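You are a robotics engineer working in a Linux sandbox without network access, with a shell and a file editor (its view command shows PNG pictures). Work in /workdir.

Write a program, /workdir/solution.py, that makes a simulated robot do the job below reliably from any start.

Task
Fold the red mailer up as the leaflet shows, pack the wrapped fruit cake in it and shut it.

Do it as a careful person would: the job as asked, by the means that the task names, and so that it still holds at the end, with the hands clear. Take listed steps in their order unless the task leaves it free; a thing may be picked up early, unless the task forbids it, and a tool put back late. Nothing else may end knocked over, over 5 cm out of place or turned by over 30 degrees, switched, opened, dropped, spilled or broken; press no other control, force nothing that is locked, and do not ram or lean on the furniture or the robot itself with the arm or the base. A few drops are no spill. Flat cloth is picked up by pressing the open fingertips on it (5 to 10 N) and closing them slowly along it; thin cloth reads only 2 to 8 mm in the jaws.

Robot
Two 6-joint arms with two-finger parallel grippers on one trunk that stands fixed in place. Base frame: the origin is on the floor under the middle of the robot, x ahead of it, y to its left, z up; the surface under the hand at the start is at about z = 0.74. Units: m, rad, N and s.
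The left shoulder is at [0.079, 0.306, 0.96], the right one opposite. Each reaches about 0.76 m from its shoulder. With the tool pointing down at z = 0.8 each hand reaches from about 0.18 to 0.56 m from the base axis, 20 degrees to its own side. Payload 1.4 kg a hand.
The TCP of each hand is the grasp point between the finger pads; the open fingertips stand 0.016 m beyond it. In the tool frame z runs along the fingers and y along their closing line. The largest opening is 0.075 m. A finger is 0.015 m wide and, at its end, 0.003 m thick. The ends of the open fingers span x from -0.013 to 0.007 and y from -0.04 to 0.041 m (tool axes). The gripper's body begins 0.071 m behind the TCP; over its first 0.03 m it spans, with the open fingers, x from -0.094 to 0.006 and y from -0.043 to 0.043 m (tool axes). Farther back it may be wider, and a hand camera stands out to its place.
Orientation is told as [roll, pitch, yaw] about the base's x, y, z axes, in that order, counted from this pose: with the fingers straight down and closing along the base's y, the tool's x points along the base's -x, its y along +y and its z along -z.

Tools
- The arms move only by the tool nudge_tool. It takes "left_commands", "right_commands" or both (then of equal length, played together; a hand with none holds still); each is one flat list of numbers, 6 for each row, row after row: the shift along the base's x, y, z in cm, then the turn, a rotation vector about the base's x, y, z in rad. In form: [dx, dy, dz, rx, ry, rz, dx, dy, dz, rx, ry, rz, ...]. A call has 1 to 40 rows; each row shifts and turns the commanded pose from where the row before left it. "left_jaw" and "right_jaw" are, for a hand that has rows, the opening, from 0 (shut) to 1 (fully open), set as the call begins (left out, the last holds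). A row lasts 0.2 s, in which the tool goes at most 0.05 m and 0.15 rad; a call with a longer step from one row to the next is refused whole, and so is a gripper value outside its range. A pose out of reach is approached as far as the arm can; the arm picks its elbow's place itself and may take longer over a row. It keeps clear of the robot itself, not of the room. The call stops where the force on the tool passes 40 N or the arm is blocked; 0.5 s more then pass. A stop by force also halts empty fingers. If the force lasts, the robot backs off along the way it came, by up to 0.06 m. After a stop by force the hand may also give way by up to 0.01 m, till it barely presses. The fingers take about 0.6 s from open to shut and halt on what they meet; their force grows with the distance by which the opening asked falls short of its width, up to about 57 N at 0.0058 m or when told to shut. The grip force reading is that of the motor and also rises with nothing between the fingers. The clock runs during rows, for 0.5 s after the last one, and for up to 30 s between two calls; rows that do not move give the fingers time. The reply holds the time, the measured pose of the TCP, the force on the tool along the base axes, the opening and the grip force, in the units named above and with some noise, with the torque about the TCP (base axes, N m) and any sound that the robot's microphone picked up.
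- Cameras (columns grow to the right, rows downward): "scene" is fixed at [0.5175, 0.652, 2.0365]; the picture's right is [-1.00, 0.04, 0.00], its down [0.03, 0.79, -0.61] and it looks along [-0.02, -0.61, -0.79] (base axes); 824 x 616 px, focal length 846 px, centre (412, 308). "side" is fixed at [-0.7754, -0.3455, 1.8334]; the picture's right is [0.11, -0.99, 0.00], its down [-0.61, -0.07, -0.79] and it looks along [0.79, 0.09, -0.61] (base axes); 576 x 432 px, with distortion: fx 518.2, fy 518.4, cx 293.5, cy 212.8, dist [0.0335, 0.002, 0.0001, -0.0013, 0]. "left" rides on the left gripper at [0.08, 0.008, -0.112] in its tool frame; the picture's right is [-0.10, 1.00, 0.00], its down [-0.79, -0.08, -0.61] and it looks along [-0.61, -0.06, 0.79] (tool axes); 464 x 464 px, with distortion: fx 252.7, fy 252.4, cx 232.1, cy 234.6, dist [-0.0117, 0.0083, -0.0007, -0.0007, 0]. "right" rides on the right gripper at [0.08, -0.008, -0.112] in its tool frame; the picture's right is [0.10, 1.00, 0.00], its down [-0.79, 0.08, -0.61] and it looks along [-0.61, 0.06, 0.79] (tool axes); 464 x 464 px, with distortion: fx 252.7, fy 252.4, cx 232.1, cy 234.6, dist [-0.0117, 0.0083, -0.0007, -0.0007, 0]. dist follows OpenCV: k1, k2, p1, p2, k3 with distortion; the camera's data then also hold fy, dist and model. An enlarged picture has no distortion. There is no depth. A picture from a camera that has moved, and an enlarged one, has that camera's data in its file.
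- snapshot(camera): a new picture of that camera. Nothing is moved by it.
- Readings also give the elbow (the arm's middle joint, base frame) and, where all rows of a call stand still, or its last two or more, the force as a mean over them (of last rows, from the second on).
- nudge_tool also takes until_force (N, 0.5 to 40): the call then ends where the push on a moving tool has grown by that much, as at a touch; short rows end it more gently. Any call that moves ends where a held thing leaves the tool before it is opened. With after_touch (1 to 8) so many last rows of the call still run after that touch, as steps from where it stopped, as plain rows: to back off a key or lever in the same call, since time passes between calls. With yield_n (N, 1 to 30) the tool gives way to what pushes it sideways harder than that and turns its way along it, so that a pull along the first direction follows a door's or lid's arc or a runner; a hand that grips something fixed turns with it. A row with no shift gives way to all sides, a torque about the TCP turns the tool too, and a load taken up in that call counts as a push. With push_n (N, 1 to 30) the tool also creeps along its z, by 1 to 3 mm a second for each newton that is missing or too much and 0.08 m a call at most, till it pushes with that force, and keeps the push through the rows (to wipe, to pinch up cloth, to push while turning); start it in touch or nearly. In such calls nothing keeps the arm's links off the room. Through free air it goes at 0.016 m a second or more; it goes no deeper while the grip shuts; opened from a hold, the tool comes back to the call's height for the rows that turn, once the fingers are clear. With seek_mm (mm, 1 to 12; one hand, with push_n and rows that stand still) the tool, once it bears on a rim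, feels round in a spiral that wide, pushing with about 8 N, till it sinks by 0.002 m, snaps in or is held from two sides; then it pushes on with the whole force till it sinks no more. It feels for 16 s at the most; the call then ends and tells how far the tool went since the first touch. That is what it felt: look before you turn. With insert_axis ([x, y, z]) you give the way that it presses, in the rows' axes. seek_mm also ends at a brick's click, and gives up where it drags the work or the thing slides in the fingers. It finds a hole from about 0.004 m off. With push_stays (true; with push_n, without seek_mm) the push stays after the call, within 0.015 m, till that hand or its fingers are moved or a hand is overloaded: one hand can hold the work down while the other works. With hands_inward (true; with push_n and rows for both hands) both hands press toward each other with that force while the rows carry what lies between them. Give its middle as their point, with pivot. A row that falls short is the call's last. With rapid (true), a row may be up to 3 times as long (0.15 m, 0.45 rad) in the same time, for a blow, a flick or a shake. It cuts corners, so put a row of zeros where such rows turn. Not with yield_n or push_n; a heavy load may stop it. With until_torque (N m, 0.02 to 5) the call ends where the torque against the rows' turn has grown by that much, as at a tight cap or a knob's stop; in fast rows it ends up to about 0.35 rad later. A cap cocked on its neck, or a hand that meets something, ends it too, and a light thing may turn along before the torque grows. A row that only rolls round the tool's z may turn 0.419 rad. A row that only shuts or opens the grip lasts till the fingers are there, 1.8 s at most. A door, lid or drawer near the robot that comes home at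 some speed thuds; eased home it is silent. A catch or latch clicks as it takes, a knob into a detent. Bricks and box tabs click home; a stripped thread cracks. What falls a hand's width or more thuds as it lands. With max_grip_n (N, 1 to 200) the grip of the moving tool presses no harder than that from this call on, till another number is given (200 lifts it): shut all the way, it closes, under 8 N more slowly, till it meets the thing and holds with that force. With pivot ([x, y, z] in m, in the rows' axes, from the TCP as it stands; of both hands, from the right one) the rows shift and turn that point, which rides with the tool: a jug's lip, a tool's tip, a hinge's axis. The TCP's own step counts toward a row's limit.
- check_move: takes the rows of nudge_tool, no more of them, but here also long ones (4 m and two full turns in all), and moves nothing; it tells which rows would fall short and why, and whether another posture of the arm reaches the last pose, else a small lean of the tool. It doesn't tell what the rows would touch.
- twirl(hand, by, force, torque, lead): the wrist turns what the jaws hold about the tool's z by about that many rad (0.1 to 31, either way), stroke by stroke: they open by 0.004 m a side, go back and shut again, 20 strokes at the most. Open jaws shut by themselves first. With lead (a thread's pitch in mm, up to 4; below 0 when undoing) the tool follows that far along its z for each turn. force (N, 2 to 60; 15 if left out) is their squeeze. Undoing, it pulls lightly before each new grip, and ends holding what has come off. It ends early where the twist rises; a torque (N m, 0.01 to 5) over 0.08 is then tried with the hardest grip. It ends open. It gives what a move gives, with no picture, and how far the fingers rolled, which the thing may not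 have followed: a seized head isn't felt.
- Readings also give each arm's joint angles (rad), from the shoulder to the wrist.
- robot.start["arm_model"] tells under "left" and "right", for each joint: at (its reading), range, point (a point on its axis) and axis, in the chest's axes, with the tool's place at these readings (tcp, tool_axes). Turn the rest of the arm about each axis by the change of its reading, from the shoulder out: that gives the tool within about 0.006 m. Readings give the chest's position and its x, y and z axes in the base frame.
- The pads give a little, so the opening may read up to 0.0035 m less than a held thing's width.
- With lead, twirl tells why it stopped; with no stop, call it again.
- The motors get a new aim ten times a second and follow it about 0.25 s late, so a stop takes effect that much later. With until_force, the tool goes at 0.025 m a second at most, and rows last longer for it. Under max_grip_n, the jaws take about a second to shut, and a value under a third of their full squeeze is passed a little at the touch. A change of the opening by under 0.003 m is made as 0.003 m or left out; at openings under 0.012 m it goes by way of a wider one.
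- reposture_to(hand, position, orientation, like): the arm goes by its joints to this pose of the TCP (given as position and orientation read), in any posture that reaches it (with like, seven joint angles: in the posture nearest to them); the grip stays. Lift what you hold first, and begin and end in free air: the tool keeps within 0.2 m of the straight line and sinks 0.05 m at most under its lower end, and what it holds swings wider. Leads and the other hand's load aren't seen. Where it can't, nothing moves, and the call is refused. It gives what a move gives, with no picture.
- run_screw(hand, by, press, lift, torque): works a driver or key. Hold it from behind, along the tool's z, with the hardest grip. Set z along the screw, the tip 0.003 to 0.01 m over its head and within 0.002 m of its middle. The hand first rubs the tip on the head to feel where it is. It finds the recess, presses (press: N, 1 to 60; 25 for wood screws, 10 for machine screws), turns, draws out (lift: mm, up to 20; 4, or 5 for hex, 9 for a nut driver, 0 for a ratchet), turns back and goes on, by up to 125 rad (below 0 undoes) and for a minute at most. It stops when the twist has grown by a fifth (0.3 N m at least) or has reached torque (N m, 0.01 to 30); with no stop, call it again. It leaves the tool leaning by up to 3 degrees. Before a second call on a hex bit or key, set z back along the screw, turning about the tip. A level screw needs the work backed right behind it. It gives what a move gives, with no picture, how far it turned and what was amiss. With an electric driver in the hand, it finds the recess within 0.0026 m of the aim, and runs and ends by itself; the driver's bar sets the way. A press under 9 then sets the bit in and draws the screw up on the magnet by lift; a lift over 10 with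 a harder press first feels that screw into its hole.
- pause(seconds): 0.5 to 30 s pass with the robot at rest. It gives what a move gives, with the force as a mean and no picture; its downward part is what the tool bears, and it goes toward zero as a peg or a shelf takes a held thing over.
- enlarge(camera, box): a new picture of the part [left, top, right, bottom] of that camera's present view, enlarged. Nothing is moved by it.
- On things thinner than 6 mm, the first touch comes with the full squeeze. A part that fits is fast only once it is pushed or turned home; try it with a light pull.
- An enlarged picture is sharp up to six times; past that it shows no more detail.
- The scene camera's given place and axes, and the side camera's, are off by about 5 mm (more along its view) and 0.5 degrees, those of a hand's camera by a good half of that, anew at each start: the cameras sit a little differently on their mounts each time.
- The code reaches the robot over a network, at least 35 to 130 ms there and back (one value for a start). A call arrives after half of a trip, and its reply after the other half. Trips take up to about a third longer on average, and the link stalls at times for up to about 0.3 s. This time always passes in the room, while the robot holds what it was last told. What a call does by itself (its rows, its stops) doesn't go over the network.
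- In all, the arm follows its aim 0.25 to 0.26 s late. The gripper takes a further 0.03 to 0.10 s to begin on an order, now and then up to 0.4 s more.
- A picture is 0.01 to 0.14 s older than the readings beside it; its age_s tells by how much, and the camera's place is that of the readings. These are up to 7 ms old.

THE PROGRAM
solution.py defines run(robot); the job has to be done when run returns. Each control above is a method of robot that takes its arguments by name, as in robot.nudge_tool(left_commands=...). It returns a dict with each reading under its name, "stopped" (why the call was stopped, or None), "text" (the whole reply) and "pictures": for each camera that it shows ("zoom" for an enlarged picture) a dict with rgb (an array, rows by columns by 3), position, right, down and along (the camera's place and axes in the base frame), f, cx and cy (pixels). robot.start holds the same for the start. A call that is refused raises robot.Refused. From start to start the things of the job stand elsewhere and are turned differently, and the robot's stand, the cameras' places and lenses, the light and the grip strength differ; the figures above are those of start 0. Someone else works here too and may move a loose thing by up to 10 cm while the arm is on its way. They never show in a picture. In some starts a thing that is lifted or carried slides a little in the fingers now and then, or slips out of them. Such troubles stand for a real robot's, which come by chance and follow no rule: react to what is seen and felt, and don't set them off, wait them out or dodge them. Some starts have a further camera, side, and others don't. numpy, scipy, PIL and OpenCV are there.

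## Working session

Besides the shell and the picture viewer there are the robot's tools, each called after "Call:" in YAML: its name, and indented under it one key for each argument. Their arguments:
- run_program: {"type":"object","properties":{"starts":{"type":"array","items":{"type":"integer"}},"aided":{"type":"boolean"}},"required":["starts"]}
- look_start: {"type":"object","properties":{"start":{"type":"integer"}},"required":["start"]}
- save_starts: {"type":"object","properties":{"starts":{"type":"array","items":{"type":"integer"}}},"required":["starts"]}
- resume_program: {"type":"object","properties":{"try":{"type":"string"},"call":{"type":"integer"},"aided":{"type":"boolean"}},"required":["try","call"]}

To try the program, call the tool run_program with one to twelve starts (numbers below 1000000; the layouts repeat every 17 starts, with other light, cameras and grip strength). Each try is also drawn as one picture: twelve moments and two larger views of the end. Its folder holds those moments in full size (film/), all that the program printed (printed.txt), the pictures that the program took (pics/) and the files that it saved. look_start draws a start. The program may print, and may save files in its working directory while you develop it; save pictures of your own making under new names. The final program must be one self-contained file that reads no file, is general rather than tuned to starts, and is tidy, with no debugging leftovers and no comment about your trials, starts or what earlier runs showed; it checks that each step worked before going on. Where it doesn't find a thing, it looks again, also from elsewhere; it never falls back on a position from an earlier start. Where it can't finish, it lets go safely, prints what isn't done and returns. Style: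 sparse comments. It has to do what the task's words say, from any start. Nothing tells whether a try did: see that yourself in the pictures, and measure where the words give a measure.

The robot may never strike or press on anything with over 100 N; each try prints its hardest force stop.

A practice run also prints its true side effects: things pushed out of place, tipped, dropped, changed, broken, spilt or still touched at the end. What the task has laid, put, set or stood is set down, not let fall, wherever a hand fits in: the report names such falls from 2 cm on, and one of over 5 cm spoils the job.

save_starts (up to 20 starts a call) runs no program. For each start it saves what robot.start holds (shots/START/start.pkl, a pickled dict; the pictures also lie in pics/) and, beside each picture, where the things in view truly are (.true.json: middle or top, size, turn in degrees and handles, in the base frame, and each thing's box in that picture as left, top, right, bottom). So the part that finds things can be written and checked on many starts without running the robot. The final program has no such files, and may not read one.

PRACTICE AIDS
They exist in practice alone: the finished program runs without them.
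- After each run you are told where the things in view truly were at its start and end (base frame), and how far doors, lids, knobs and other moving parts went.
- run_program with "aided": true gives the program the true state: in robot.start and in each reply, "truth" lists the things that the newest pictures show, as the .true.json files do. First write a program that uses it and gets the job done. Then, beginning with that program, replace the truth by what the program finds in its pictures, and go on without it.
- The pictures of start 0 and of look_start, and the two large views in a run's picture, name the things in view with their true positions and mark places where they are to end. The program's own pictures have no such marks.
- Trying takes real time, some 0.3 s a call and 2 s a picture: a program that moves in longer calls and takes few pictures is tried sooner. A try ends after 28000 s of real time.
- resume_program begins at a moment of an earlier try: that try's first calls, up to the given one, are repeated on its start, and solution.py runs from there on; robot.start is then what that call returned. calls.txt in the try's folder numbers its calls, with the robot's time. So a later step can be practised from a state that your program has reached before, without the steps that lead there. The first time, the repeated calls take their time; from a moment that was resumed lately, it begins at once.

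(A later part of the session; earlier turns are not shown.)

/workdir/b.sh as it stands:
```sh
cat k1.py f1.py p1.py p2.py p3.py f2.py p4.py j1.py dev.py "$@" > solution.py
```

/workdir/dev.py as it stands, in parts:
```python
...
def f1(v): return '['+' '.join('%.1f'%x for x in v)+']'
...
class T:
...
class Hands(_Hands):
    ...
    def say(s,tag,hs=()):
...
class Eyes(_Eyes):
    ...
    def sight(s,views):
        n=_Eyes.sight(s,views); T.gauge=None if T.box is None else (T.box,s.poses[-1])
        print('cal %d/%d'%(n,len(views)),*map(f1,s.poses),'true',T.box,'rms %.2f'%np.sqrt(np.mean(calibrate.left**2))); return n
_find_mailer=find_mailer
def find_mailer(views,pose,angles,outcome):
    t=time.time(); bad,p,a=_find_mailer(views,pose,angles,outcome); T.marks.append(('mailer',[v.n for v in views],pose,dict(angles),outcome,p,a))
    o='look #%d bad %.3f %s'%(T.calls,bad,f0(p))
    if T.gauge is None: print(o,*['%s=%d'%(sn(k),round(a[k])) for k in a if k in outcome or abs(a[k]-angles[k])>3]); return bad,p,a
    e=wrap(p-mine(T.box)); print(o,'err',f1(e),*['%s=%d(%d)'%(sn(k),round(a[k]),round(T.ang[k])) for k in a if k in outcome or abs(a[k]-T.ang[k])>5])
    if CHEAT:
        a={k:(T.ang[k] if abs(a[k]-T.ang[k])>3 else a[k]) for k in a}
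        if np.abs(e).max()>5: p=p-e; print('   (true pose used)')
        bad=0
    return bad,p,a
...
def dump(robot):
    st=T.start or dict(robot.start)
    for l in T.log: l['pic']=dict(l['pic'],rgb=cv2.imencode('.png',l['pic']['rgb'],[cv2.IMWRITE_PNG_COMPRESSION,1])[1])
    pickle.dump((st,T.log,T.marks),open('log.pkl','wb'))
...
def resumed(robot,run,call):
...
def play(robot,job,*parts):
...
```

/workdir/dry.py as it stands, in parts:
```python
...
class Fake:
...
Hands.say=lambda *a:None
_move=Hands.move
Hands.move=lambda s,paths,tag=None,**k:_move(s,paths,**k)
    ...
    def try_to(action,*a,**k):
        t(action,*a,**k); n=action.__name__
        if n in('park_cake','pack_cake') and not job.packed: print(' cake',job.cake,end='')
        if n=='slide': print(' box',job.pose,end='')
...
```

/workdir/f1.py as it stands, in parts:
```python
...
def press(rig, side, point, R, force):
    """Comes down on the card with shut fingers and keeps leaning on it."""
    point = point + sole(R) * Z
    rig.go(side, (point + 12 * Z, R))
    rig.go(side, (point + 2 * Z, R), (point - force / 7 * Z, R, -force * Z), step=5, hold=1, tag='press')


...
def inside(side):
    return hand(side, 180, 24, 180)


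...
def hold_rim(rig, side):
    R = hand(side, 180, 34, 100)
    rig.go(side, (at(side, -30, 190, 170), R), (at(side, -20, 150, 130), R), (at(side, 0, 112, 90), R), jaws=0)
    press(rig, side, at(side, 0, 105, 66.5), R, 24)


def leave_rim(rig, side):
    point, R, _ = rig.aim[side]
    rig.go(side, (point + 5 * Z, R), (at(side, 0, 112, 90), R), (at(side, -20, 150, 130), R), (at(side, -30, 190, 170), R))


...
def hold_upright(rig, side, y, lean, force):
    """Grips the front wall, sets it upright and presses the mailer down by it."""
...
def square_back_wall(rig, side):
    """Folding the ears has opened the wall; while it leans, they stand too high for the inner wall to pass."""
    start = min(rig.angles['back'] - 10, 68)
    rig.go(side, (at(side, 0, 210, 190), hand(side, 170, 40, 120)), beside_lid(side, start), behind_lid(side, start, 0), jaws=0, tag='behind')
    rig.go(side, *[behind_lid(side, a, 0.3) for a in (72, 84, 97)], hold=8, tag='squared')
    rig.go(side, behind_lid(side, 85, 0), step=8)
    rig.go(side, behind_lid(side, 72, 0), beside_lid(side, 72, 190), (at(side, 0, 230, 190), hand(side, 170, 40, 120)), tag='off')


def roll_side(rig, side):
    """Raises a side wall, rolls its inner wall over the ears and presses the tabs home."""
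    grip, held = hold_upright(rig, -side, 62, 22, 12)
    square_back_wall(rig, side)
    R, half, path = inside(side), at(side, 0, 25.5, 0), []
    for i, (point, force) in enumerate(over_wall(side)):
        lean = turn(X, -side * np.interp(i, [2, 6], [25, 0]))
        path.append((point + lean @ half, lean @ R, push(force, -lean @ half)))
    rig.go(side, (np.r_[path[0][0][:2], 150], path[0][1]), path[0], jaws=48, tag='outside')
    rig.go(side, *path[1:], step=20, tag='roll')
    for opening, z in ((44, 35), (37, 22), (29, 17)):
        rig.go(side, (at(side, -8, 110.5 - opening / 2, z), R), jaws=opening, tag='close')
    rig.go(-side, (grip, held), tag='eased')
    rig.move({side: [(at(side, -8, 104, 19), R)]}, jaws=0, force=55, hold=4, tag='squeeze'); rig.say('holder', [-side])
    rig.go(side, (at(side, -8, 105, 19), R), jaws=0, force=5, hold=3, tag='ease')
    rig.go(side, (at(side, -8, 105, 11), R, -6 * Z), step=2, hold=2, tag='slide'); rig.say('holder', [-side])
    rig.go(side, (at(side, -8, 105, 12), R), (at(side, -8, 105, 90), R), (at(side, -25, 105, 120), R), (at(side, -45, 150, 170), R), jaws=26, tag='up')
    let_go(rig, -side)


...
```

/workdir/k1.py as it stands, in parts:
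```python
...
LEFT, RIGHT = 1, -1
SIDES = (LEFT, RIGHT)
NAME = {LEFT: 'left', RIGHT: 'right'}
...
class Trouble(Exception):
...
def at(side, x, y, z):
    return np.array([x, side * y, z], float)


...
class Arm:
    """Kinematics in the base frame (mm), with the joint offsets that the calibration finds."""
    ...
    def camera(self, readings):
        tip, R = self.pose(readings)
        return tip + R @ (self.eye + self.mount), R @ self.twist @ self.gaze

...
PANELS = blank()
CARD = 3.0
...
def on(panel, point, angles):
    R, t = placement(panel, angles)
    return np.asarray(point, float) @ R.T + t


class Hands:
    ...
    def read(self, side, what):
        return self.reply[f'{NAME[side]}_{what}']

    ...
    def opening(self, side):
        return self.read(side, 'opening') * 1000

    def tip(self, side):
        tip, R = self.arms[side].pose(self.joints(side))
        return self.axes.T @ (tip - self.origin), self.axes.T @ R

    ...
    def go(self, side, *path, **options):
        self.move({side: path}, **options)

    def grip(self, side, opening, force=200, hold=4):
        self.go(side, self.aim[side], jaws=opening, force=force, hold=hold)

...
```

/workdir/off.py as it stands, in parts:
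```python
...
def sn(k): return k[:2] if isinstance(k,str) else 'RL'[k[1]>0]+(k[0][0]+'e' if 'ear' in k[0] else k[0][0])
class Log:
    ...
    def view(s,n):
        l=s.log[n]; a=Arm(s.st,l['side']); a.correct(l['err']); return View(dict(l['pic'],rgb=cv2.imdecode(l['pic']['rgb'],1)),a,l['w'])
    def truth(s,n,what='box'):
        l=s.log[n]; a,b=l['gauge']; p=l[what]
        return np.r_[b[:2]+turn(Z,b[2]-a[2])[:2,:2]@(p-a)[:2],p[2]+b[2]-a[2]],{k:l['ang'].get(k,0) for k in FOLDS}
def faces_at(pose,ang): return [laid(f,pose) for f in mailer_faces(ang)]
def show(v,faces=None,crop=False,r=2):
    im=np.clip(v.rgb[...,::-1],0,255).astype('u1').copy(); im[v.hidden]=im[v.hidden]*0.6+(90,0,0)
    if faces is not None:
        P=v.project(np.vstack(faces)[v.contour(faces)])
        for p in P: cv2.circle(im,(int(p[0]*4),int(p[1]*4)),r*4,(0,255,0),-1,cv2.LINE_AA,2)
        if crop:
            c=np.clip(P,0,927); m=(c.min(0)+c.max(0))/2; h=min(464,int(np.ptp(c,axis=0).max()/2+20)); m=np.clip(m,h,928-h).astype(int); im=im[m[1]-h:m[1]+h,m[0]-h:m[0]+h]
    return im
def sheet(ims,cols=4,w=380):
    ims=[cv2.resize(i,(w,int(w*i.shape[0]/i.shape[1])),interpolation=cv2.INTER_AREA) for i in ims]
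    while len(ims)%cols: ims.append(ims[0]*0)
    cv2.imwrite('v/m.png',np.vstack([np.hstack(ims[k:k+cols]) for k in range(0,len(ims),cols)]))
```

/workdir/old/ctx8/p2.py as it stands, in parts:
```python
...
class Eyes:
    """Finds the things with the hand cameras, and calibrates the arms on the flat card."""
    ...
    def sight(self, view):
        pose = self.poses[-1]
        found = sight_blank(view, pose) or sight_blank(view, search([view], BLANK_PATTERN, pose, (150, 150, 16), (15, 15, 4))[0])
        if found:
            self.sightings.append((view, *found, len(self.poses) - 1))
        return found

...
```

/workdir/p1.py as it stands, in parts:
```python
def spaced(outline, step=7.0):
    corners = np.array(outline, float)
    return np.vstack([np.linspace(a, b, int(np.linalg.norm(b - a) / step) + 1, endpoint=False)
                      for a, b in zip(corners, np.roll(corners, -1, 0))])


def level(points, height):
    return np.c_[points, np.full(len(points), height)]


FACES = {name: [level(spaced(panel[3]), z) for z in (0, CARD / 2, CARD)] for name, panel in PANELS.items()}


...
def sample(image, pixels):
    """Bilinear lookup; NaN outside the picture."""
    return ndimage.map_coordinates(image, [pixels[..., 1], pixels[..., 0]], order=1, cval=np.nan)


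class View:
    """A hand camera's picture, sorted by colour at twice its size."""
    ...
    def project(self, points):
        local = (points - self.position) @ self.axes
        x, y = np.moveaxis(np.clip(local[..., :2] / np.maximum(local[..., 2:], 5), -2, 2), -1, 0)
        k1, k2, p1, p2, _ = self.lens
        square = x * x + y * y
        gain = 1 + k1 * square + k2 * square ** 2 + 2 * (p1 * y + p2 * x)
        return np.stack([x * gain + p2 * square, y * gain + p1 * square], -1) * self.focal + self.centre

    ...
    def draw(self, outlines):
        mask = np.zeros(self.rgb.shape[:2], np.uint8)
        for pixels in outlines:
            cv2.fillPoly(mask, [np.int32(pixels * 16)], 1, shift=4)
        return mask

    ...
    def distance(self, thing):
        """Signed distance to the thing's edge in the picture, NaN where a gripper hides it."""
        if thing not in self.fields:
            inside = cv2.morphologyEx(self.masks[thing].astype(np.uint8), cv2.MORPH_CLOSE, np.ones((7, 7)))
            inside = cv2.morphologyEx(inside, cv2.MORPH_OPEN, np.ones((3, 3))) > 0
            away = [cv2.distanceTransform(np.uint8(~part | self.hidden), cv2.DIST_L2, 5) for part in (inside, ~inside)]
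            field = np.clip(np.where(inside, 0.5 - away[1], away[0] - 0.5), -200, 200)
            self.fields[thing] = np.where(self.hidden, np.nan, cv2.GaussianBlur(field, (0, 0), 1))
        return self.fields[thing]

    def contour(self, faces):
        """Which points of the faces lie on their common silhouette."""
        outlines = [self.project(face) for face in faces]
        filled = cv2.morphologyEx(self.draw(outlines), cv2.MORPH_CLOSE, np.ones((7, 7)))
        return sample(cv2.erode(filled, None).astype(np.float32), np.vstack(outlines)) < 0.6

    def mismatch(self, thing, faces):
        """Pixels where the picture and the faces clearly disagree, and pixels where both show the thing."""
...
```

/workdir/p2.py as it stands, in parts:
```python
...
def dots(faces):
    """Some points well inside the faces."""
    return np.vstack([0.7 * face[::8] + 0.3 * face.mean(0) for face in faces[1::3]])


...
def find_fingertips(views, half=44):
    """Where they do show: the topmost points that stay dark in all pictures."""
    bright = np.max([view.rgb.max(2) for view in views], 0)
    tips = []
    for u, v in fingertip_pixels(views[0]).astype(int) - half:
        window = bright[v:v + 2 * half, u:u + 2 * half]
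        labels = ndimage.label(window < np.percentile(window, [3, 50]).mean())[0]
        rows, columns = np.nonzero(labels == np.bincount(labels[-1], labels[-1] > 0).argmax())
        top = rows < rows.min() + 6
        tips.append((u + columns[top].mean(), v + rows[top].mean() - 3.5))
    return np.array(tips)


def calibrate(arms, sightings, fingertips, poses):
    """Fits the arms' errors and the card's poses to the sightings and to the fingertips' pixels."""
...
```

View /workdir/v/m.png

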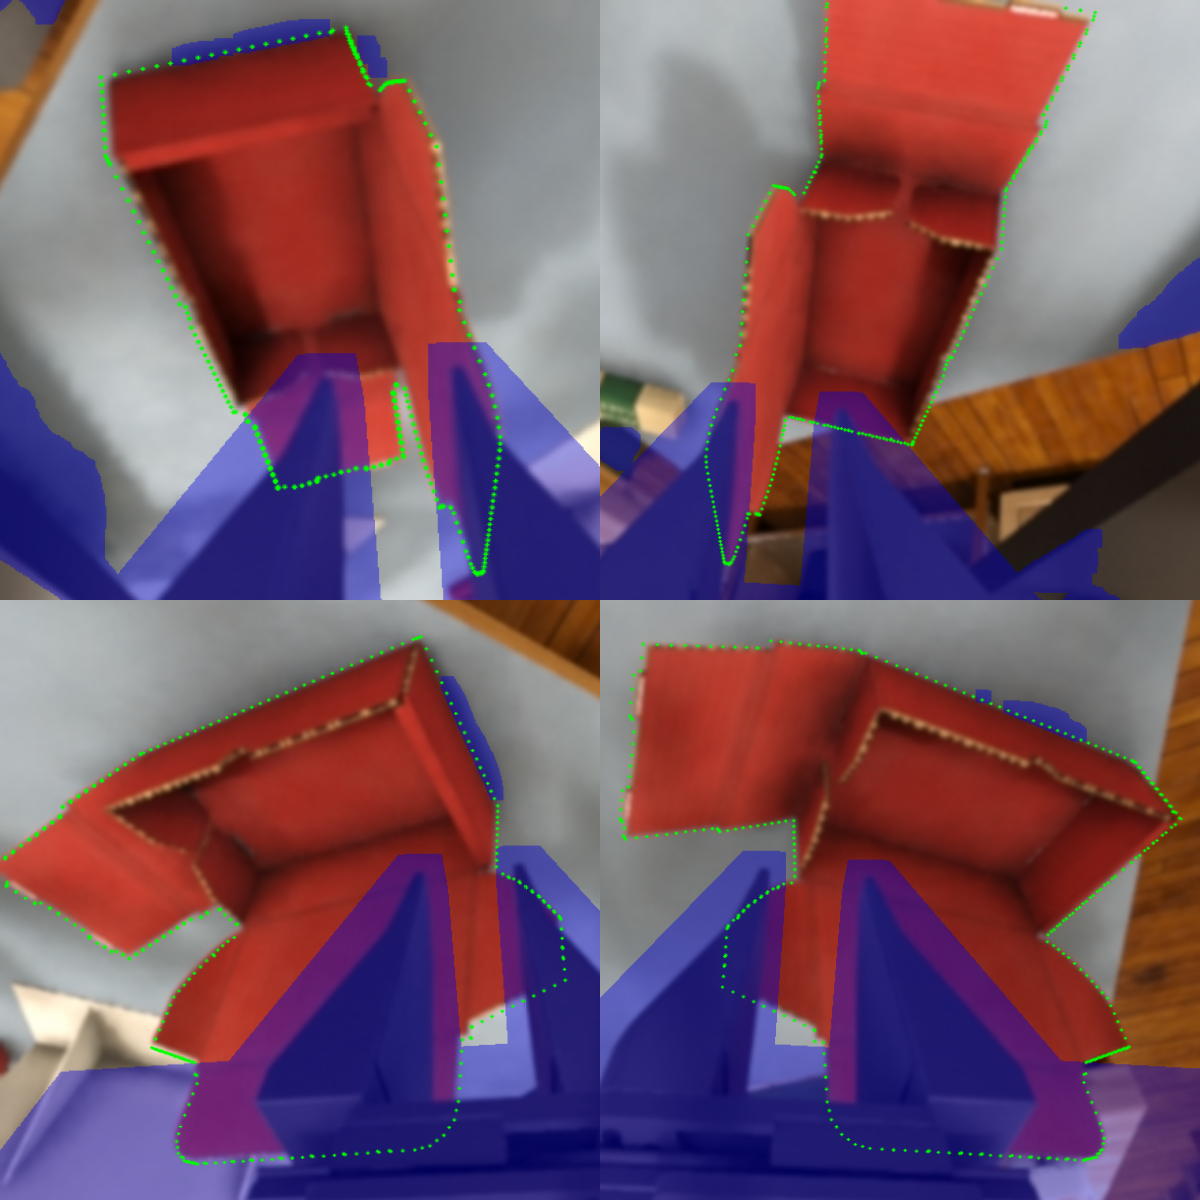

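```bash
cd /workdir && python3 - <<'E'
s=open('f1.py').read()
def rep(a,b):
    global s
    assert s.count(a)==1,(a,s.count(a)); s=s.replace(a,b)
a=s.index("    rig.go(-side, (grip, held), tag='eased')"); b=s.index("    rig.go(side, (at(side, -8, 105, 12), R), (at(side, -8, 105, 90)")
s=s[:a]+'''    rig.go(-side, (grip, held), tag='eased')
    seat_tabs(rig, side)
'''+s[b:]
rep('''def roll_side(rig, side):''','''def seat_tabs(rig, side):
    """Squeezes the double wall, then strokes it downward with a light grip until the tabs click into their slots."""
    R, before = inside(side), rig.clicks
    rig.go(side, (at(side, -8, 104, 19), R), jaws=0, hold=4, tag='squeeze'); st(rig, side)
    width = rig.opening(side)
    for tighter in (0.3, 0.8, 0, 1.3):
        rig.go(side, (at(side, -8, 105, 20), R), jaws=14, hold=3, tag='open'); st(rig, side)
        rig.grip(side, width - tighter); rig.say('again', [side]); st(rig, side)
        rig.go(side, (at(side, -8, 105, 11), R, -6 * Z), step=2, hold=2, tag='slide'); st(rig, side)
        if rig.clicks >= before + 2:
            return


def roll_side(rig, side):''')
rep("for a in (72, 84, 97)], hold=8","for a in (72, 84, 94)], hold=8")
rep("hold_upright(rig, -side, 62, 22, 12)","hold_upright(rig, -side, 62, 28, 12)")
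open('f1.py','w').write(s)
E
cat >> dev.py <<'E'
def st(M,s):
    a=T.ang; print('      grip %.0f  %.1f %.1f %.1f'%(M.read(s,'grasp_force'),*(a.get((k,s),0) for k in ('outer','rim','inner'))),'tab',f1(on(('inner',s),(32,s*242,1.5),a)))
E
sed -i 's/^_move=Hands.move/st=lambda *a:None\n_move=Hands.move/' dry.py
cat > x2.py <<'E'


def run(robot):
    job = resumed(robot, '070', 359)
    def a():
        job.try_to(roll_side, job.rig, RIGHT, outcome={('outer', RIGHT): 90, ('rim', RIGHT): 81, ('inner', RIGHT): 98})
    play(robot, job, a)
E
sh b.sh x2.py
```

```text
(no output)
```

Call:
resume_program:
  try: "070_start2"
  call: 359
  aided: true

```text
start 2: the program ran to its end; ended at 809 s after 29 calls; force stops 0; side effects: none; picture: runs/071_start2/film.png
truly, at the start (base frame, m): red mailer middle [0.37, -0.065, 0.741], turned -117.0 degrees; wrapped fruit cake middle [0.632, 0.167, 0.759], turned 20.0 degrees; red mailer inside top [0.374, -0.066, 0.743], turned -117.0 degrees; red mailer left front ear middle [0.35, 0.095, 0.741], turned to -0.0 degrees (shut 90.0, open 0.0); red mailer right outer wall middle [0.306, -0.189, 0.741], turned to 0.0 degrees (shut 90.0, open 0.0); red mailer right front ear middle [0.228, -0.14, 0.741], turned to -0.0 degrees (shut 90.0, open 0.0); red mailer right wall top middle [0.29, -0.22, 0.741], turned to 0.0 degrees (shut 90.0, open 0.0); red mailer front wall middle [0.288, -0.022, 0.741], turned to 0.0 degrees (shut 90.0, open 0.0); red mailer right inner wall middle [0.275, -0.25, 0.741], turned to 0.0 degrees (shut 90.0, open 0.0); red mailer right back ear middle [0.391, -0.224, 0.741], turned to 0.0 degrees (shut 90.0, open 0.0); red mailer left outer wall middle [0.435, 0.06, 0.741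], turned to 0.0 degrees (shut 90.0, open 0.0); red mailer left wall top middle [0.451, 0.091, 0.741], turned to 0.0 degrees (shut 90.0, open 0.0); red mailer back wall middle [0.453, -0.107, 0.741], turned to -0.0 degrees (shut 90.0, open 0.0); red mailer left inner wall middle [0.466, 0.121, 0.741], turned to 0.0 degrees (shut 90.0, open 0.0); red mailer right lid wing middle [0.48, -0.256, 0.741], turned to 0.0 degrees (shut 90.0, open 0.0); red mailer lid middle [0.534, -0.149, 0.741], turned to -0.0 degrees (shut 90.0, open 0.0)
truly, at the end (base frame, m): red mailer middle [0.399, 0.057, 0.741], turned -87.0 degrees; wrapped fruit cake middle [0.664, 0.291, 0.759], turned -1.0 degrees; red mailer inside top [0.403, 0.057, 0.743], turned -87.0 degrees; red mailer right lid wing middle [0.464, -0.06, 0.865], turned to -0.5 degrees (shut 90.0, open 0.0); red mailer left lid wing middle [0.45, 0.18, 0.865], turned to 0.9 degrees (shut 90.0, open 0.0); red mailer tuck flap middle [0.453, 0.06, 0.952], turned to 1.4 degrees (shut 90.0, open 0.0); red mailer right wall top middle [0.404, -0.048, 0.805], turned to 80.8 degrees (shut 90.0, open 0.0); red mailer left wall top middle [0.393, 0.162, 0.805], turned to 82.0 degrees (shut 90.0, open 0.0); red mailer lid middle [0.457, 0.06, 0.864], turned to 1.1 degrees (shut 90.0, open 0.0); red mailer right outer wall middle [0.404, -0.051, 0.773], turned to 89.6 degrees (shut 90.0, open 0.0); red mailer left outer wall middle [0.393, 0.165, 0.773], turned to 89.6 degrees (shut 90.0, open 0.0); red mailer right inner wall middle [0.404, -0.044, 0.775], turned to 98.5 degrees (shut 90.0, open 0.0); red mailer left inner wall middle [0.393, 0.158, 0.774], turned to 97.3 degrees (shut 90.0, open 0.0); red mailer left back ear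 middle [0.426, 0.164, 0.771], turned to 89.6 degrees (shut 90.0, open 0.0); red mailer right front ear middle [0.37, -0.05, 0.772], turned to 89.8 degrees (shut 90.0, open 0.0); red mailer left front ear middle [0.359, 0.16, 0.772], turned to 89.6 degrees (shut 90.0, open 0.0)
truly, parts that move: red mailer left front ear turns from 90 (shut) to 0 (open) degrees: -0 at the start, -1 to 154.1 on the way, 89.6 at the end; red mailer right outer wall turns from 90 (shut) to 0 (open) degrees: 0 at the start, -0.1 to 90.4 on the way, 89.6 at the end; red mailer right front ear turns from 90 (shut) to 0 (open) degrees: -0 at the start, -1 to 158.9 on the way, 89.8 at the end; red mailer right wall top turns from 90 (shut) to 0 (open) degrees: 0 at the start, -0.4 to 99 on the way, 80.8 at the end; red mailer front wall turns from 90 (shut) to 0 (open) degrees: 0 at the start, 0 to 91.3 on the way, 90.3 at the end; red mailer right inner wall turns from 90 (shut) to 0 (open) degrees: 0 at the start, 0 to 110.8 on the way, 98.5 at the end; red mailer right back ear turns from 90 (shut) to 0 (open) degrees: 0 at the start, -12.8 to 151.3 on the way, 89.6 at the end; red mailer left outer wall turns from 90 (shut) to 0 (open) degrees: 0 at the start, 0 to 90.4 on the way, 89.6 at the end
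> roll_side -1 #359 t755
   upright l[-64 61 26] e[-2 -1 0] F[-1 0 20] w2.2 box[-2 -3 1]/0 cake[274 220 -3]/0
   behind r[151 -54 188] e[-3 1 4] F[-1 -1 0] w0.0
   squared r[55 -55 201] e[4 0 3] F[2 -1 1] w0.0 li=7 ba=91
   off r[0 -231 193] e[0 -1 3] F[1 0 1] w0.0 li=2
   outside r[-8 -257 26] e[0 2 4] F[-1 0 1] w47.5
   roll r[-7 -96 53] e[1 -3 1] F[1 1 2] w47.5 Rr=98 Ri=12 Ro=88
   close r[-8 -92 39] e[0 -4 4] F[0 -1 4] w43.7 Ri=29
   close r[-7 -95 27] e[1 -3 5] F[-1 0 3] w37.0 Rfe=92 Ri=44 Ro=90
   close r[-6 -98 20] e[2 -2 3] F[0 -2 3] w27.8 Ri=59
   eased l[-63 59 27] e[-1 -3 2] F[-2 1 1] w2.2
   squeeze r[-6 -106 21] e[2 -2 2] F[1 -2 3] w8.3 Rfe=90 Rr=69 Ri=111
      grip 56  90.3 69.3 110.8 tab [32.0 -102.0 2.9]
   open r[-6 -105 22] e[2 0 2] F[0 -1 1] w14.1 Ri=106
      grip 0  89.7 69.9 106.0 tab [32.0 -97.3 3.1]
   again r[-6 -107 22] e[2 -2 2] F[1 0 2] w9.1 Ri=110
      grip 6  90.1 69.9 110.1 tab [32.0 -101.9 2.9]
   slide r[-7 -107 14] e[1 -2 3] F[-1 -1 11] w9.3 Rr=81 Ri=100 <heard: click, click>
      grip 7  90.4 80.8 99.5 tab [32.0 -101.9 1.6]
   up r[-45 -148 171] e[0 2 1] F[2 1 1] w26.2
   let go l[-63 96 92] e[-1 -2 0] F[0 0 -2] w28.2
look #388 bad 0.000 [398 50 2] err [1.7 0.8 -0.3] Rfe=96(90) Ro=94(90) Rr=87(81) Ri=99(98)
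   cake None
DONE
```

```bash
cd /workdir && cp p1.py old/ctx9/p1.py && cat > ev.py <<'E'
exec(open('off.py').read())
class FakeRig:
    def aim_here(s): pass
def recal(L):
    rig=FakeRig(); rig.arms={s:Arm(L.st,s) for s in SIDES}; E=Eyes(None,rig)
    used=set(n for m in L.marks if m[0]=='mailer' for n in m[1])|set(m[1][0] for m in L.marks if m[0]=='cake' and len(m[1])==1)
    mk=lambda n:View(dict(L.log[n]['pic'],rgb=cv2.imdecode(L.log[n]['pic']['rgb'],1)),rig.arms[L.log[n]['side']],L.log[n]['w'])
    free=[n for n in range(len(L.log)) if n not in used]; k=next(i for i in range(1,len(free)) if free[i]!=free[i-1]+1); A,B=free[:k],free[k:k+16]
    E.views=[View(L.st['pictures'][NAME[s]],rig.arms[s],75) for s in SIDES]+[mk(n) for n in A]; E.poses=[L.log[0]['box'].copy()]
    n=E.sight(E.views[:6])
    for arm in rig.arms.values():
        own=[v for v in E.views if v.arm is arm]; E.fingertips.append((own[0],find_fingertips(own)))
    n+=E.sight([v for v in E.views if all(v is not o[0] for o in E.sightings)])
    E.poses.append(L.truth(B[0])[0]); n+=E.sight([mk(n) for n in B])
    print('sighted',n,'of',len(A)+len(B)+2,E.poses,'rms %.2f'%np.sqrt(np.mean(calibrate.left**2)),[(a.mount,'%.4f'%a.depth) for a in rig.arms.values()])
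    return {s:rig.arms[s].errors for s in SIDES},(L.log[B[0]]['box'],E.poses[-1])
def apply(L,err,gauge):
    for l in L.log: l['err']=err[l['side']]; l['gauge']=gauge
def report(L,looks,f=None):
    for m in looks:
        n=m[1][0]; p0,a0=L.truth(n); V=[L.view(k) for k in m[1]]; t=time.time()
        bad,p,a=(f or find_mailer)(V,m[2],m[3],m[4])
        print('#%d %.1fs bad %.3f'%(L.log[n]['call'],time.time()-t,bad),p-p0,*['%s=%d(%d)'%(sn(k),round(a[k]),round(a0[k])) for k in a if k in m[4] or abs(a[k]-a0[k])>3.5])
E
python3 - <<'E'
s=open('/workdir/p1.py').read()
def rep(a,b):
    global s
    assert s.count(a)==1,(a,s.count(a)); s=s.replace(a,b)
rep('''FACES = {name: [level(spaced(panel[3]), z) for z in (0, CARD / 2, CARD)] for name, panel in PANELS.items()}
''','''def clockwise(outline):
    return cv2.contourArea(np.float32(outline), True) < 0


def both_faces(outline):
    """Each face runs clockwise as seen from outside. The card's cut edges are left out: they are not red."""
    points = spaced(outline if clockwise(outline) else outline[::-1])
    return level(points, CARD), level(points[::-1], 0)


FACES = {name: both_faces(panel[3]) for name, panel in PANELS.items()}
''')
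rep('''    def contour(self, faces):
        """Which points of the faces lie on their common silhouette."""
        outlines = [self.project(face) for face in faces]
        filled = cv2.morphologyEx(self.draw(outlines), cv2.MORPH_CLOSE, np.ones((7, 7)))
        return sample(cv2.erode(filled, None).astype(np.float32), np.vstack(outlines)) < 0.6
''','''    def contour(self, faces):
        """Which points lie on the common silhouette of the faces that are turned to the camera."""
        outlines = [self.project(face) for face in faces]
        shown = np.concatenate([[not clockwise(pixels)] * len(pixels) for pixels in outlines])
        filled = cv2.morphologyEx(self.draw(p for p in outlines if not clockwise(p)), cv2.MORPH_CLOSE, np.ones((7, 7)))
        return shown & (sample(cv2.erode(filled, None).astype(np.float32), np.vstack(outlines)) < 0.6)
''')
open('/workdir/p1.py','w').write(s)
s=open('/workdir/p2.py').read()
rep("faces[1::3]","faces[::2]")
open('/workdir/p2.py','w').write(s)
E
cd /workdir; python3 - <<'E'
exec(open('ev.py').read())
L=Log('068'); print([l['gauge'] for l in L.log][-1]); e,g=recal(L); pickle.dump((e,g),open('v/cal2.pkl','wb')); apply(L,e,g); report(L,L.looks[3:6]+L.looks[10:18])
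L=Log('070'); apply(L,e,g); report(L,L.looks)
E
```

```text
(array([372.,  59., -27.]), array([369.1,  52. , -27.8]))
sighted 30 of 32 [array([365.7, -72.6, -28.7]), array([369.2,  51.2, -27.9])] rms 0.72 [(array([ 4.4,  1.8, -4. ]), '-0.0141'), (array([-0.9, -0.4, -0.9]), '-0.0077')]
#99 0.5s bad 0.000 [ 0.4  0.6 -0.1]
#111 0.9s bad 0.000 [ 1.2  0.8 -0.3] fr=84(83) Lfe=3(-1)
#121 0.5s bad 0.000 [-0.   0.7 -0.7]
#191 0.5s bad 0.000 [ 0.9 -0.2 -0.5]
#207 1.0s bad 0.000 [ 0.2  1.5 -0.6] ba=38(40) li=3(0)
#222 1.0s bad 0.000 [1.7 0.1 0.3] ba=79(88) li=15(2) Lbe=0(-13) Rbe=1(-13)
#237 1.0s bad 0.000 [1.6 1.5 0.3] fr=84(81) ba=85(87) Rfe=-2(-2) Rbe=-5(25)
#252 1.0s bad 0.000 [1.  0.  0.3] fr=75(72) ba=68(70) Rfe=97(88) Rbe=85(81)
#267 1.0s bad 0.000 [ 1.6  1.7 -0.4] fr=71(69) ba=87(87) Lfe=82(79) Lbe=85(32)
#278 1.0s bad 0.000 [ 1.3 -0.7 -0.4] fr=70(69) ba=74(75) Lfe=78(79) Lbe=85(80)
#292 1.0s bad 0.000 [ 1.3  1.5 -0.4] fr=85(83) ba=89(88)
#233 1.2s bad 0.000 [ 2.  -0.3  0. ] ba=68(68) Lbe=90(90) Ro=-4(0)
#247 0.6s bad 0.001 [ 1.2  0.7 -0.5] Ro=-4(0)
#262 1.2s bad 0.000 [ 1.7  1.  -0.5] ba=65(64) Rbe=93(90) Ro=-4(0)
#277 1.2s bad 0.000 [ 2.2  0.1 -0.6] fr=73(70) Lfe=89(92) Ro=-4(0)
#292 1.2s bad 0.000 [ 1.8  0.5 -0.2] fr=72(69) Lr=4(0) Rfe=100(95) Ro=-4(0)
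#309 1.2s bad 0.001 [ 1.1 -0.3 -0.4] fr=85(83) Lo=32(34) Ro=-4(0)
#326 1.2s bad 0.002 [ 1.   0.3 -0.6] fr=85(83) Rbe=93(89) Ro=30(33) Ri=5(0)
#354 1.2s bad 0.001 [ 1.5  2.2 -0.4] fr=92(90) ba=88(88) Lfe=92(90) Lbe=89(90) Lo=92(90) Lr=32(82) Li=20(97)
#382 1.1s bad 0.000 [ 1.8 -0.5 -0.6] fr=92(90) ba=91(91) Rfe=96(90) Rbe=89(89) Ro=54(51) Rr=62(54) Ri=28(62)
#410 1.1s bad 0.000 [ 2.1  1.7 -0.4] fr=93(90) ba=90(91) Lo=94(90) Rfe=88(93) Rbe=97(90) Ro=19(14) Rr=71(55) Ri=53(63)
#438 1.1s bad 0.000 [ 1.8  0.7 -0.6] fr=92(90) ba=90(90) Rfe=93(92) Rbe=99(90) Ro=20(16) Rr=66(50) Ri=44(58)
#466 1.1s bad 0.000 [2.  0.8 0. ] fr=92(90) ba=91(91) Rfe=92(92) Rbe=97(88) Ro=20(20) Rr=60(48) Ri=46(56)
```

```bash
cd /workdir && cat > x2.py <<'E'


def run(robot):
    job = resumed(robot, '071', 388)
    T.n = 0
    def stop(job, action):
        T.n += 1
        return T.n > 9 or T.tilt > 20
    globals()['STOP'] = stop
    play(robot, job, job.pack, job.shut)
E
sh b.sh x2.py
```

```text
(no output)
```

Call:
resume_program:
  try: "071_start2"
  call: 388
  aided: true

```text
start 2: the program ran to its end; ended at 1120 s after 148 calls; force stops 1, the hardest at 40 N; side effects: none; picture: runs/072_start2/film.png
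truly, at the start (base frame, m): red mailer middle [0.37, -0.065, 0.741], turned -117.0 degrees; wrapped fruit cake middle [0.632, 0.167, 0.759], turned 20.0 degrees; red mailer inside top [0.374, -0.066, 0.743], turned -117.0 degrees; red mailer left front ear middle [0.35, 0.095, 0.741], turned to -0.0 degrees (shut 90.0, open 0.0); red mailer right outer wall middle [0.306, -0.189, 0.741], turned to 0.0 degrees (shut 90.0, open 0.0); red mailer right front ear middle [0.228, -0.14, 0.741], turned to -0.0 degrees (shut 90.0, open 0.0); red mailer right wall top middle [0.29, -0.22, 0.741], turned to 0.0 degrees (shut 90.0, open 0.0); red mailer front wall middle [0.288, -0.022, 0.741], turned to 0.0 degrees (shut 90.0, open 0.0); red mailer right inner wall middle [0.275, -0.25, 0.741], turned to 0.0 degrees (shut 90.0, open 0.0); red mailer right back ear middle [0.391, -0.224, 0.741], turned to 0.0 degrees (shut 90.0, open 0.0); red mailer left outer wall middle [0.435, 0.06, 0.741], turned to 0.0 degrees (shut 90.0, open 0.0); red mailer left wall top middle [0.451, 0.091, 0.741], turned to 0.0 degrees (shut 90.0, open 0.0); red mailer back wall middle [0.453, -0.107, 0.741], turned to -0.0 degrees (shut 90.0, open 0.0); red mailer left inner wall middle [0.466, 0.121, 0.741], turned to 0.0 degrees (shut 90.0, open 0.0); red mailer right lid wing middle [0.48, -0.256, 0.741], turned to 0.0 degrees (shut 90.0, open 0.0); red mailer lid middle [0.534, -0.149, 0.741], turned to -0.0 degrees (shut 90.0, open 0.0)
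truly, at the end (base frame, m): red mailer middle [0.508, 0.031, 0.741], turned -108.0 degrees; wrapped fruit cake middle [0.498, 0.035, 0.762], turned -107.0 degrees; red mailer inside top [0.512, 0.03, 0.743], turned -108.0 degrees; red mailer right lid wing middle [0.477, -0.06, 0.824], turned to 91.0 degrees (shut 90.0, open 0.0); red mailer right wall top middle [0.476, -0.068, 0.805], turned to 81.5 degrees (shut 90.0, open 0.0); red mailer left lid wing middle [0.537, 0.125, 0.824], turned to 89.0 degrees (shut 90.0, open 0.0); red mailer left wall top middle [0.541, 0.131, 0.805], turned to 82.6 degrees (shut 90.0, open 0.0); red mailer tuck flap middle [0.451, 0.05, 0.872], turned to 53.0 degrees (shut 90.0, open 0.0); red mailer right outer wall middle [0.475, -0.072, 0.773], turned to 89.6 degrees (shut 90.0, open 0.0); red mailer right inner wall middle [0.477, -0.065, 0.774], turned to 97.8 degrees (shut 90.0, open 0.0); red mailer right front ear middle [0.444, -0.058, 0.771], turned to 89.6 degrees (shut 90.0, open 0.0); red mailer right back ear middle [0.507, -0.079, 0.771], turned to 89.6 degrees (shut 90.0, open 0.0); red mailer lid middle [0.521, 0.027, 0.842], turned to 50.7 degrees (shut 90.0, open 0.0); red mailer left outer wall middle [0.542, 0.134, 0.773], turned to 89.6 degrees (shut 90.0, open 0.0); red mailer left inner wall middle [0.54, 0.128, 0.774], turned to 96.7 degrees (shut 90.0, open 0.0); red mailer front wall middle [0.451, 0.051, 0.773], turned to 90.8 degrees (shut 90.0, open 0.0)
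truly, parts that move: red mailer left front ear turns from 90 (shut) to 0 (open) degrees: -0 at the start, -0 to 89.6 on the way, 89.6 at the end; red mailer right outer wall turns from 90 (shut) to 0 (open) degrees: 0 at the start, 0 to 90.4 on the way, 89.6 at the end; red mailer right front ear turns from 90 (shut) to 0 (open) degrees: -0 at the start, -0 to 93.8 on the way, 89.6 at the end; red mailer right wall top turns from 90 (shut) to 0 (open) degrees: 0 at the start, -0.1 to 99 on the way, 81.5 at the end; red mailer front wall turns from 90 (shut) to 0 (open) degrees: 0 at the start, 0 to 91.3 on the way, 90.8 at the end; red mailer right inner wall turns from 90 (shut) to 0 (open) degrees: 0 at the start, 0 to 110.8 on the way, 97.8 at the end; red mailer right back ear turns from 90 (shut) to 0 (open) degrees: 0 at the start, 0 to 90.2 on the way, 89.6 at the end; red mailer left outer wall turns from 90 (shut) to 0 (open) degrees: 0 at the start, 0 to 89.6 on the way, 89.6 at the end
[-3 -3 2] F[0 0 2] w0.0
   lid l[-42 -19 81] e[-3 -4 2] F[0 0 3] w0.0 box[-22 -3 0]/0 cake[-24 -2 -91]/0 fl=52 li=78
   eased l[7 -17 153] e[-1 -2 1] F[-1 1 -1] w0.0 li=48
look #476 bad 0.038 [396 50 2] err [2.4 1.8 -0.7] li=43(48)
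> tuck_flap 1 #476 t1009
   press r[-9 -138 36] e[-9 -33 -29] F[0 0 0] w0.0
   on flap l[-60 -17 144] e[-2 -2 0] F[0 -1 -1] w0.0
   (60, 70) l[-72 -15 108] e[-3 0 -1] F[-1 0 2] w0.0 r[-12 -139 34] e[-12 -34 -31] F[1 1 1] w0.0 fl=60 li=60
   (64, 80) l[-69 -17 97] e[0 -2 2] F[-1 0 2] w0.0 r[-13 -139 34] e[-13 -34 -31] F[-1 -1 -1] w0.0 box[2 -2 2]/0 cake[0 -2 -88]/0 fl=64 li=64
   (61, 90) l[-58 -16 101] e[5 -1 3] F[-1 0 1] w0.0 r[-15 -140 34] e[-15 -35 -32] F[0 1 0] w0.0 box[11 -1 2]/0 cake[9 0 -89]/0
   (57, 100) l[-49 -15 108] e[7 0 5] F[-1 1 1] w0.0 r[-17 -139 34] e[-17 -34 -31] F[0 -1 1] w0.0 box[19 -2 1]/0 cake[16 0 -89]/0 li=60
   (57, 108) l[-42 -15 106] e[10 0 5] F[-2 1 2] w0.0 r[-19 -139 34] e[-19 -34 -32] F[1 0 -1] w0.0 box[25 -1 1]/0 cake[22 -1 -89]/0
   (64, 108) l[-45 -14 92] e[10 1 5] F[-1 -1 2] w0.0 r[-19 -139 34] e[-19 -34 -32] F[-1 1 -1] w0.0 li=67
   (72, 105) l[-48 -15 77] e[11 0 6] F[-1 1 2] w0.0 r[-19 -139 34] e[-19 -34 -32] F[0 0 0] w0.0 li=74
   eased l[-77 -18 77] e[-2 -3 0] F[1 -1 0] w0.0 r[-10 -138 35] e[-10 -33 -31] F[-1 0 0] w0.0 fl=53 li=47
   off l[-78 -2 135] e[-3 -2 0] F[1 -1 -1] w0.0
   down l[-53 -2 72] e[-8 -2 -2] F[-1 0 1] w0.0 box[27 -1 1]/0 cake[24 -1 -89]/0 fl=69 li=71
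   shut l[-61 2 60] e[-13 2 -9] F[0 0 1] w0.0 fl=65 li=74
   eased l[-53 -1 85] e[-5 -1 -2] F[0 0 -1] w0.0 box[31 -1 2]/0 cake[28 -1 -88]/0 li=64
   up l[-72 56 159] e[-2 -4 -1] F[-1 0 -1] w0.0 fl=53 li=48
look #503 bad 0.071 [430 52 3] err [2.5 1.5 -0.1] li=45(48) fl=54(53)
> slide #503 t1065
Trying again: the front wall is not in the fingers
look #514 bad 0.048 [457 45 -4] err [1.8 1.7 -1.0]
> slide #514 t1085
   TROUBLE None stopped in row 3 (left hand): the force on the tool passed its limit at 40 N (the readings are from after the stop); the commanded pose is now the measured one l[-76 47 57] e[0 0 0] F[-2 1 1] w31.8 box[12 -6 -4]/0 cake[4 -6 -94]/0 fl=57 li=84
Trying again: stopped in row 3 (left hand): the force on the tool passed its limit at 40 N (the readings are from after the stop); the commanded pose is now the measured one
look #525 bad 0.055 [480 37 -10] err [0.8 0.4 -0.5]
> slide #525 t1102
Trying again: the front wall is not in the fingers
look #536 bad 0.073 [507 23 -19] err [2.0 0.6 -0.1]
> slide #536 t1120
```

```bash
cd /workdir && head -48 runs/072_start2/printed.txt | cut -c1-190;  python3 - <<'E'
exec(open('off.py').read())
L=Log('072'); ims=[]
for m in (L.looks[0],L.looks[3],L.looks[4]):
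    p,a=L.truth(m[1][0]); F=faces_at(p,a); ims+=[show(L.view(n),F,True,1) for n in m[1]]
sheet(ims,4,330)
E
```

```text
> pack_cake #388 t808
   cake ('[666 277 -2]', (1, 77, 113), '[1.5 -2.9 -0.6]')
   over l[-13 0 112] e[-4 0 -1] F[-2 1 -4] w55.0 box[-2 -1 0]/0 cake[-16 -1 -90]/11
   in l[0 1 49] e[-2 1 0] F[-1 0 -2] w55.0 cake[-2 -2 -90]/11
   down l[0 3 27] e[-5 3 -2] F[-2 1 2] w55.0 cake[-2 0 -90]/9 li=-1 <the left forearm leant on something, up to 5 N>
   out l[-13 -2 139] e[-2 -2 0] F[0 0 -2] w64.0 cake[-1 0 -90]/0
look #405 bad 0.204 [398 51 2] err [1.5 1.7 -0.5]
> fold_wing 1 152 #405 t842
   holding r[-62 -44 25] e[-1 1 -1] F[-1 0 8] w2.4 box[1 -1 0]/0 cake[2 0 -90]/0
   at wing l[78 137 121] e[-1 -2 1] F[0 1 0] w0.0
   wing l[44 61 122] e[1 -1 0] F[-3 2 0] w0.0 Lw=150 li=-3 ba=88
   off l[-21 188 149] e[-1 -2 -1] F[1 -1 0] w0.0 Lw=89
   let go r[-59 -75 93] e[-2 2 0] F[0 -1 -2] w28.5 li=-1
look #423 bad 0.195 [399 53 2] err [1.9 2.0 -0.9] Lw=90(89)
> fold_wing -1 152 #423 t884
   holding l[-61 44 26] e[-1 -1 0] F[-2 2 11] w2.9 cake[2 -2 -90]/0
   at wing r[82 -139 121] e[1 0 1] F[-2 0 0] w0.0 Rw=2
   wing r[49 -64 126] e[4 -2 3] F[-2 -2 0] w0.0 box[1 -2 1]/0 Rw=154 fl=0 li=-4
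   off r[-20 -191 151] e[0 -1 1] F[2 -1 0] w0.0 Rw=91 li=-2
   let go l[-58 75 91] e[-2 -1 -2] F[1 0 0] w27.7
look #441 bad 0.196 [402 52 3] err [2.0 2.2 -0.6] Rw=87(91)
> crease_flap 1 114 #441 t927
   press r[-8 -140 34] e[-8 -35 -31] F[-1 0 0] w0.0
   over flap l[42 66 249] e[-1 -3 2] F[-2 2 -2] w63.7
   creased l[110 51 182] e[2 -4 16] F[-2 1 5] w2.2 box[41 -7 0]/6 cake[43 -7 -90]/6 fl=92 li=-3 ba=90
   relaxed l[39 54 196] e[-2 -1 0] F[1 1 0] w2.2 box[12 -3 1]/0 cake[13 -2 -90]/0 fl=54 li=5
   let go l[-6 69 222] e[-1 -3 0] F[1 -1 1] w50.2 li=1
look #460 bad 0.210 [416 51 3] err [2.3 1.0 -0.6] li=5(1) fl=48(53)
> crease_lid 1 #460 t970
   press r[-8 -139 34] e[-8 -34 -32] F[-1 0 0] w0.0
   behind l[82 -18 167] e[-3 -3 2] F[0 0 2] w0.0
   lid l[-42 -19 81] e[-3 -4 2] F[0 0 3] w0.0 box[-22 -3 0]/0 cake[-24 -2 -91]/0 fl=52 li=78
   eased l[7 -17 153] e[-1 -2 1] F[-1 1 -1] w0.0 li=48
look #476 bad 0.038 [396 50 2] err [2.4 1.8 -0.7] li=43(48)
> tuck_flap 1 #476 t1009
   press r[-9 -138 36] e[-9 -33 -29] F[0 0 0] w0.0
   on flap l[-60 -17 144] e[-2 -2 0] F[0 -1 -1] w0.0
   (60, 70) l[-72 -15 108] e[-3 0 -1] F[-1 0 2] w0.0 r[-12 -139 34] e[-12 -34 -31] F[1 1 1] w0.0 fl=60 li=60
   (64, 80) l[-69 -17 97] e[0 -2 2] F[-1 0 2] w0.0 r[-13 -139 34] e[-13 -34 -31] F[-1 -1 -1] w0.0 box[2 -2 2]/0 cake[0 -2 -88]/0 fl=64 li=64
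   (61, 90) l[-58 -16 101] e[5 -1 3] F[-1 0 1] w0.0 r[-15 -140 34] e[-15 -35 -32] F[0 1 0] w0.0 box[11 -1 2]/0 cake[9 0 -89]/0
   (57, 100) l[-49 -15 108] e[7 0 5] F[-1 1 1] w0.0 r[-17 -139 34] e[-17 -34 -31] F[0 -1 1] w0.0 box[19 -2 1]/0 cake[16 0 -89]/0 li=60
   (57, 108) l[-42 -15 106] e[10 0 5] F[-2 1 2] w0.0 r[-19 -139 34] e[-19 -34 -32] F[1 0 -1] w0.0 box[25 -1 1]/0 cake[22 -1 -89]/0
   (64, 108) l[-45 -14 92] e[10 1 5] F[-1 -1 2] w0.0 r[-19 -139 34] e[-19 -34 -32] F[-1 1 -1] w0.0 li=67
   (72, 105) l[-48 -15 77] e[11 0 6] F[-1 1 2] w0.0 r[-19 -139 34] e[-19 -34 -32] F[0 0 0] w0.0 li=74
   eased l[-77 -18 77] e[-2 -3 0] F[1 -1 0] w0.0 r[-10 -138 35] e[-10 -33 -31] F[-1 0 0] w0.0 fl=53 li=47
   off l[-78 -2 135] e[-3 -2 0] F[1 -1 -1] w0.0
   down l[-53 -2 72] e[-8 -2 -2] F[-1 0 1] w0.0 box[27 -1 1]/0 cake[24 -1 -89]/0 fl=69 li=71
   shut l[-61 2 60] e[-13 2 -9] F[0 0 1] w0.0 fl=65 li=74
```

View /workdir/v/m.png

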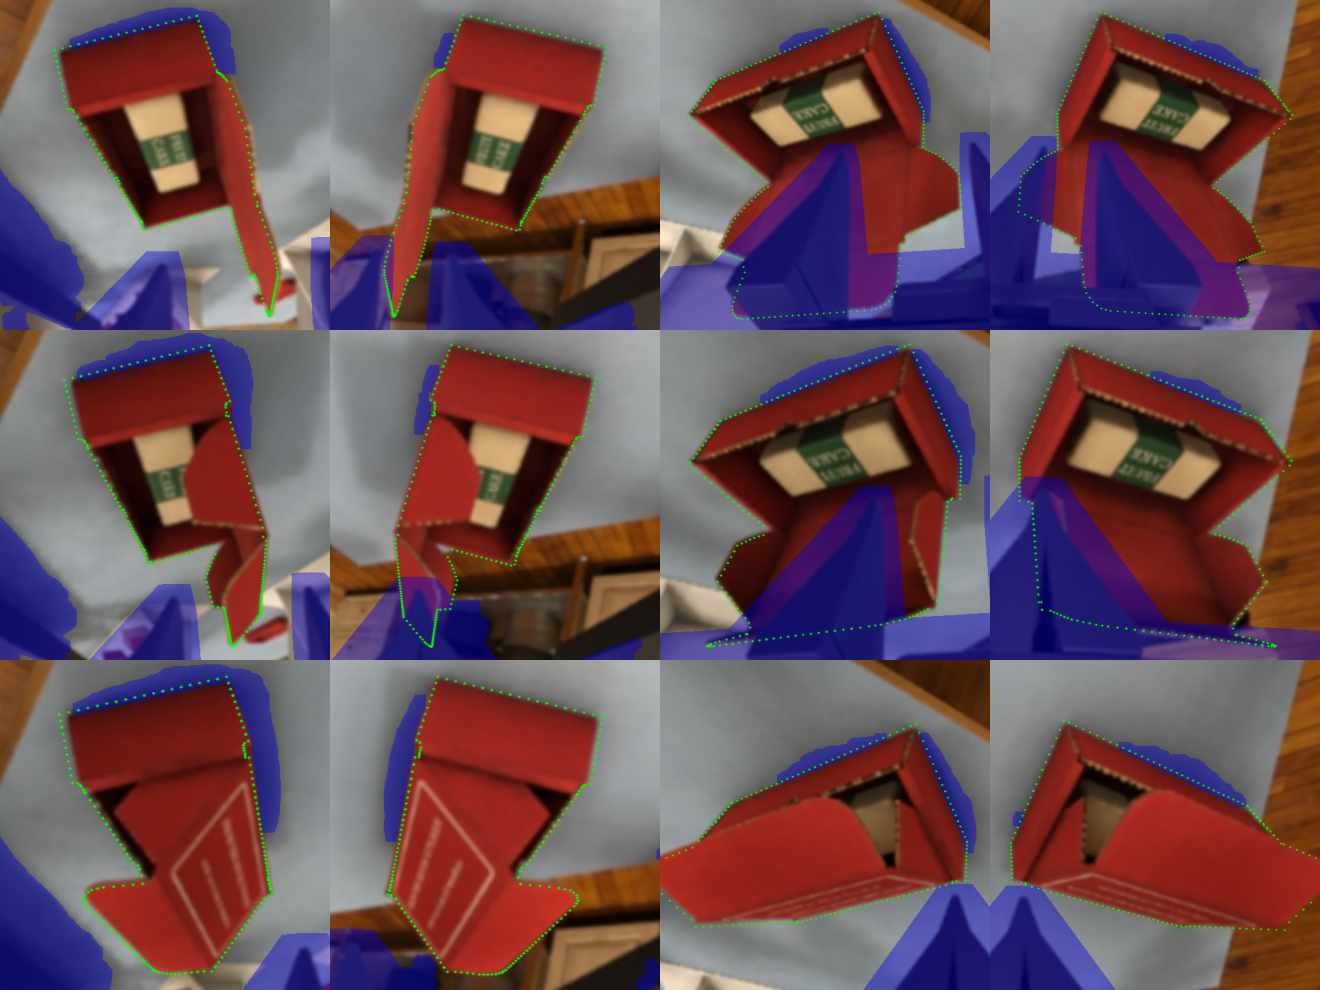

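```bash
cd /workdir && python3 - <<'E'
s=open('f1.py').read()
def rep(a,b):
    global s
    assert s.count(a)==1,(a,s.count(a)); s=s.replace(a,b)
rep('''    rig.go(side, (point + 2 * Z, R), (point - force / 7 * Z, R, -force * Z), step=5, hold=1, tag='press')
''','''    rig.go(side, (point - 3.5 * Z, R), step=4, hold=1, tag='touch')
    rig.go(side, (point - force / 7 * Z, R, -force * Z), hold=1, tag='press')
    if rig.tip(side)[0][2] < point[2] - 16:
        raise Trouble('a finger slid off the card')
''')
rep("press(rig, side, at(side, 0, 105, 66.5), R, 24)","press(rig, side, at(side, 0, 103, 66.5), R, 24)")
rep("""    rig.go(side, (point + 5 * Z, R), (at(side, 0, 112, 90), R), (at(side, -20, 150, 130), R)""","""    rig.go(side, (point, R), (point + 8 * Z, R), (at(side, 0, 112, 90), R), (at(side, -20, 150, 130), R)""")
open('f1.py','w').write(s)
s=open('p1.py').read()
rep("inside = cv2.morphologyEx(inside, cv2.MORPH_OPEN, np.ones((3, 3))) > 0","inside = ndimage.binary_fill_holes(cv2.morphologyEx(inside, cv2.MORPH_OPEN, np.ones((3, 3))))")
open('p1.py','w').write(s)
E
cat > x2.py <<'E'


def run(robot):
    job = resumed(robot, '072', 441)
    T.n = 0
    def stop(job, action):
        T.n += 1
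        return T.n > 4 or T.tilt > 20
    globals()['STOP'] = stop
    play(robot, job, job.shut)
E
sh b.sh x2.py
```

```text
(no output)
```

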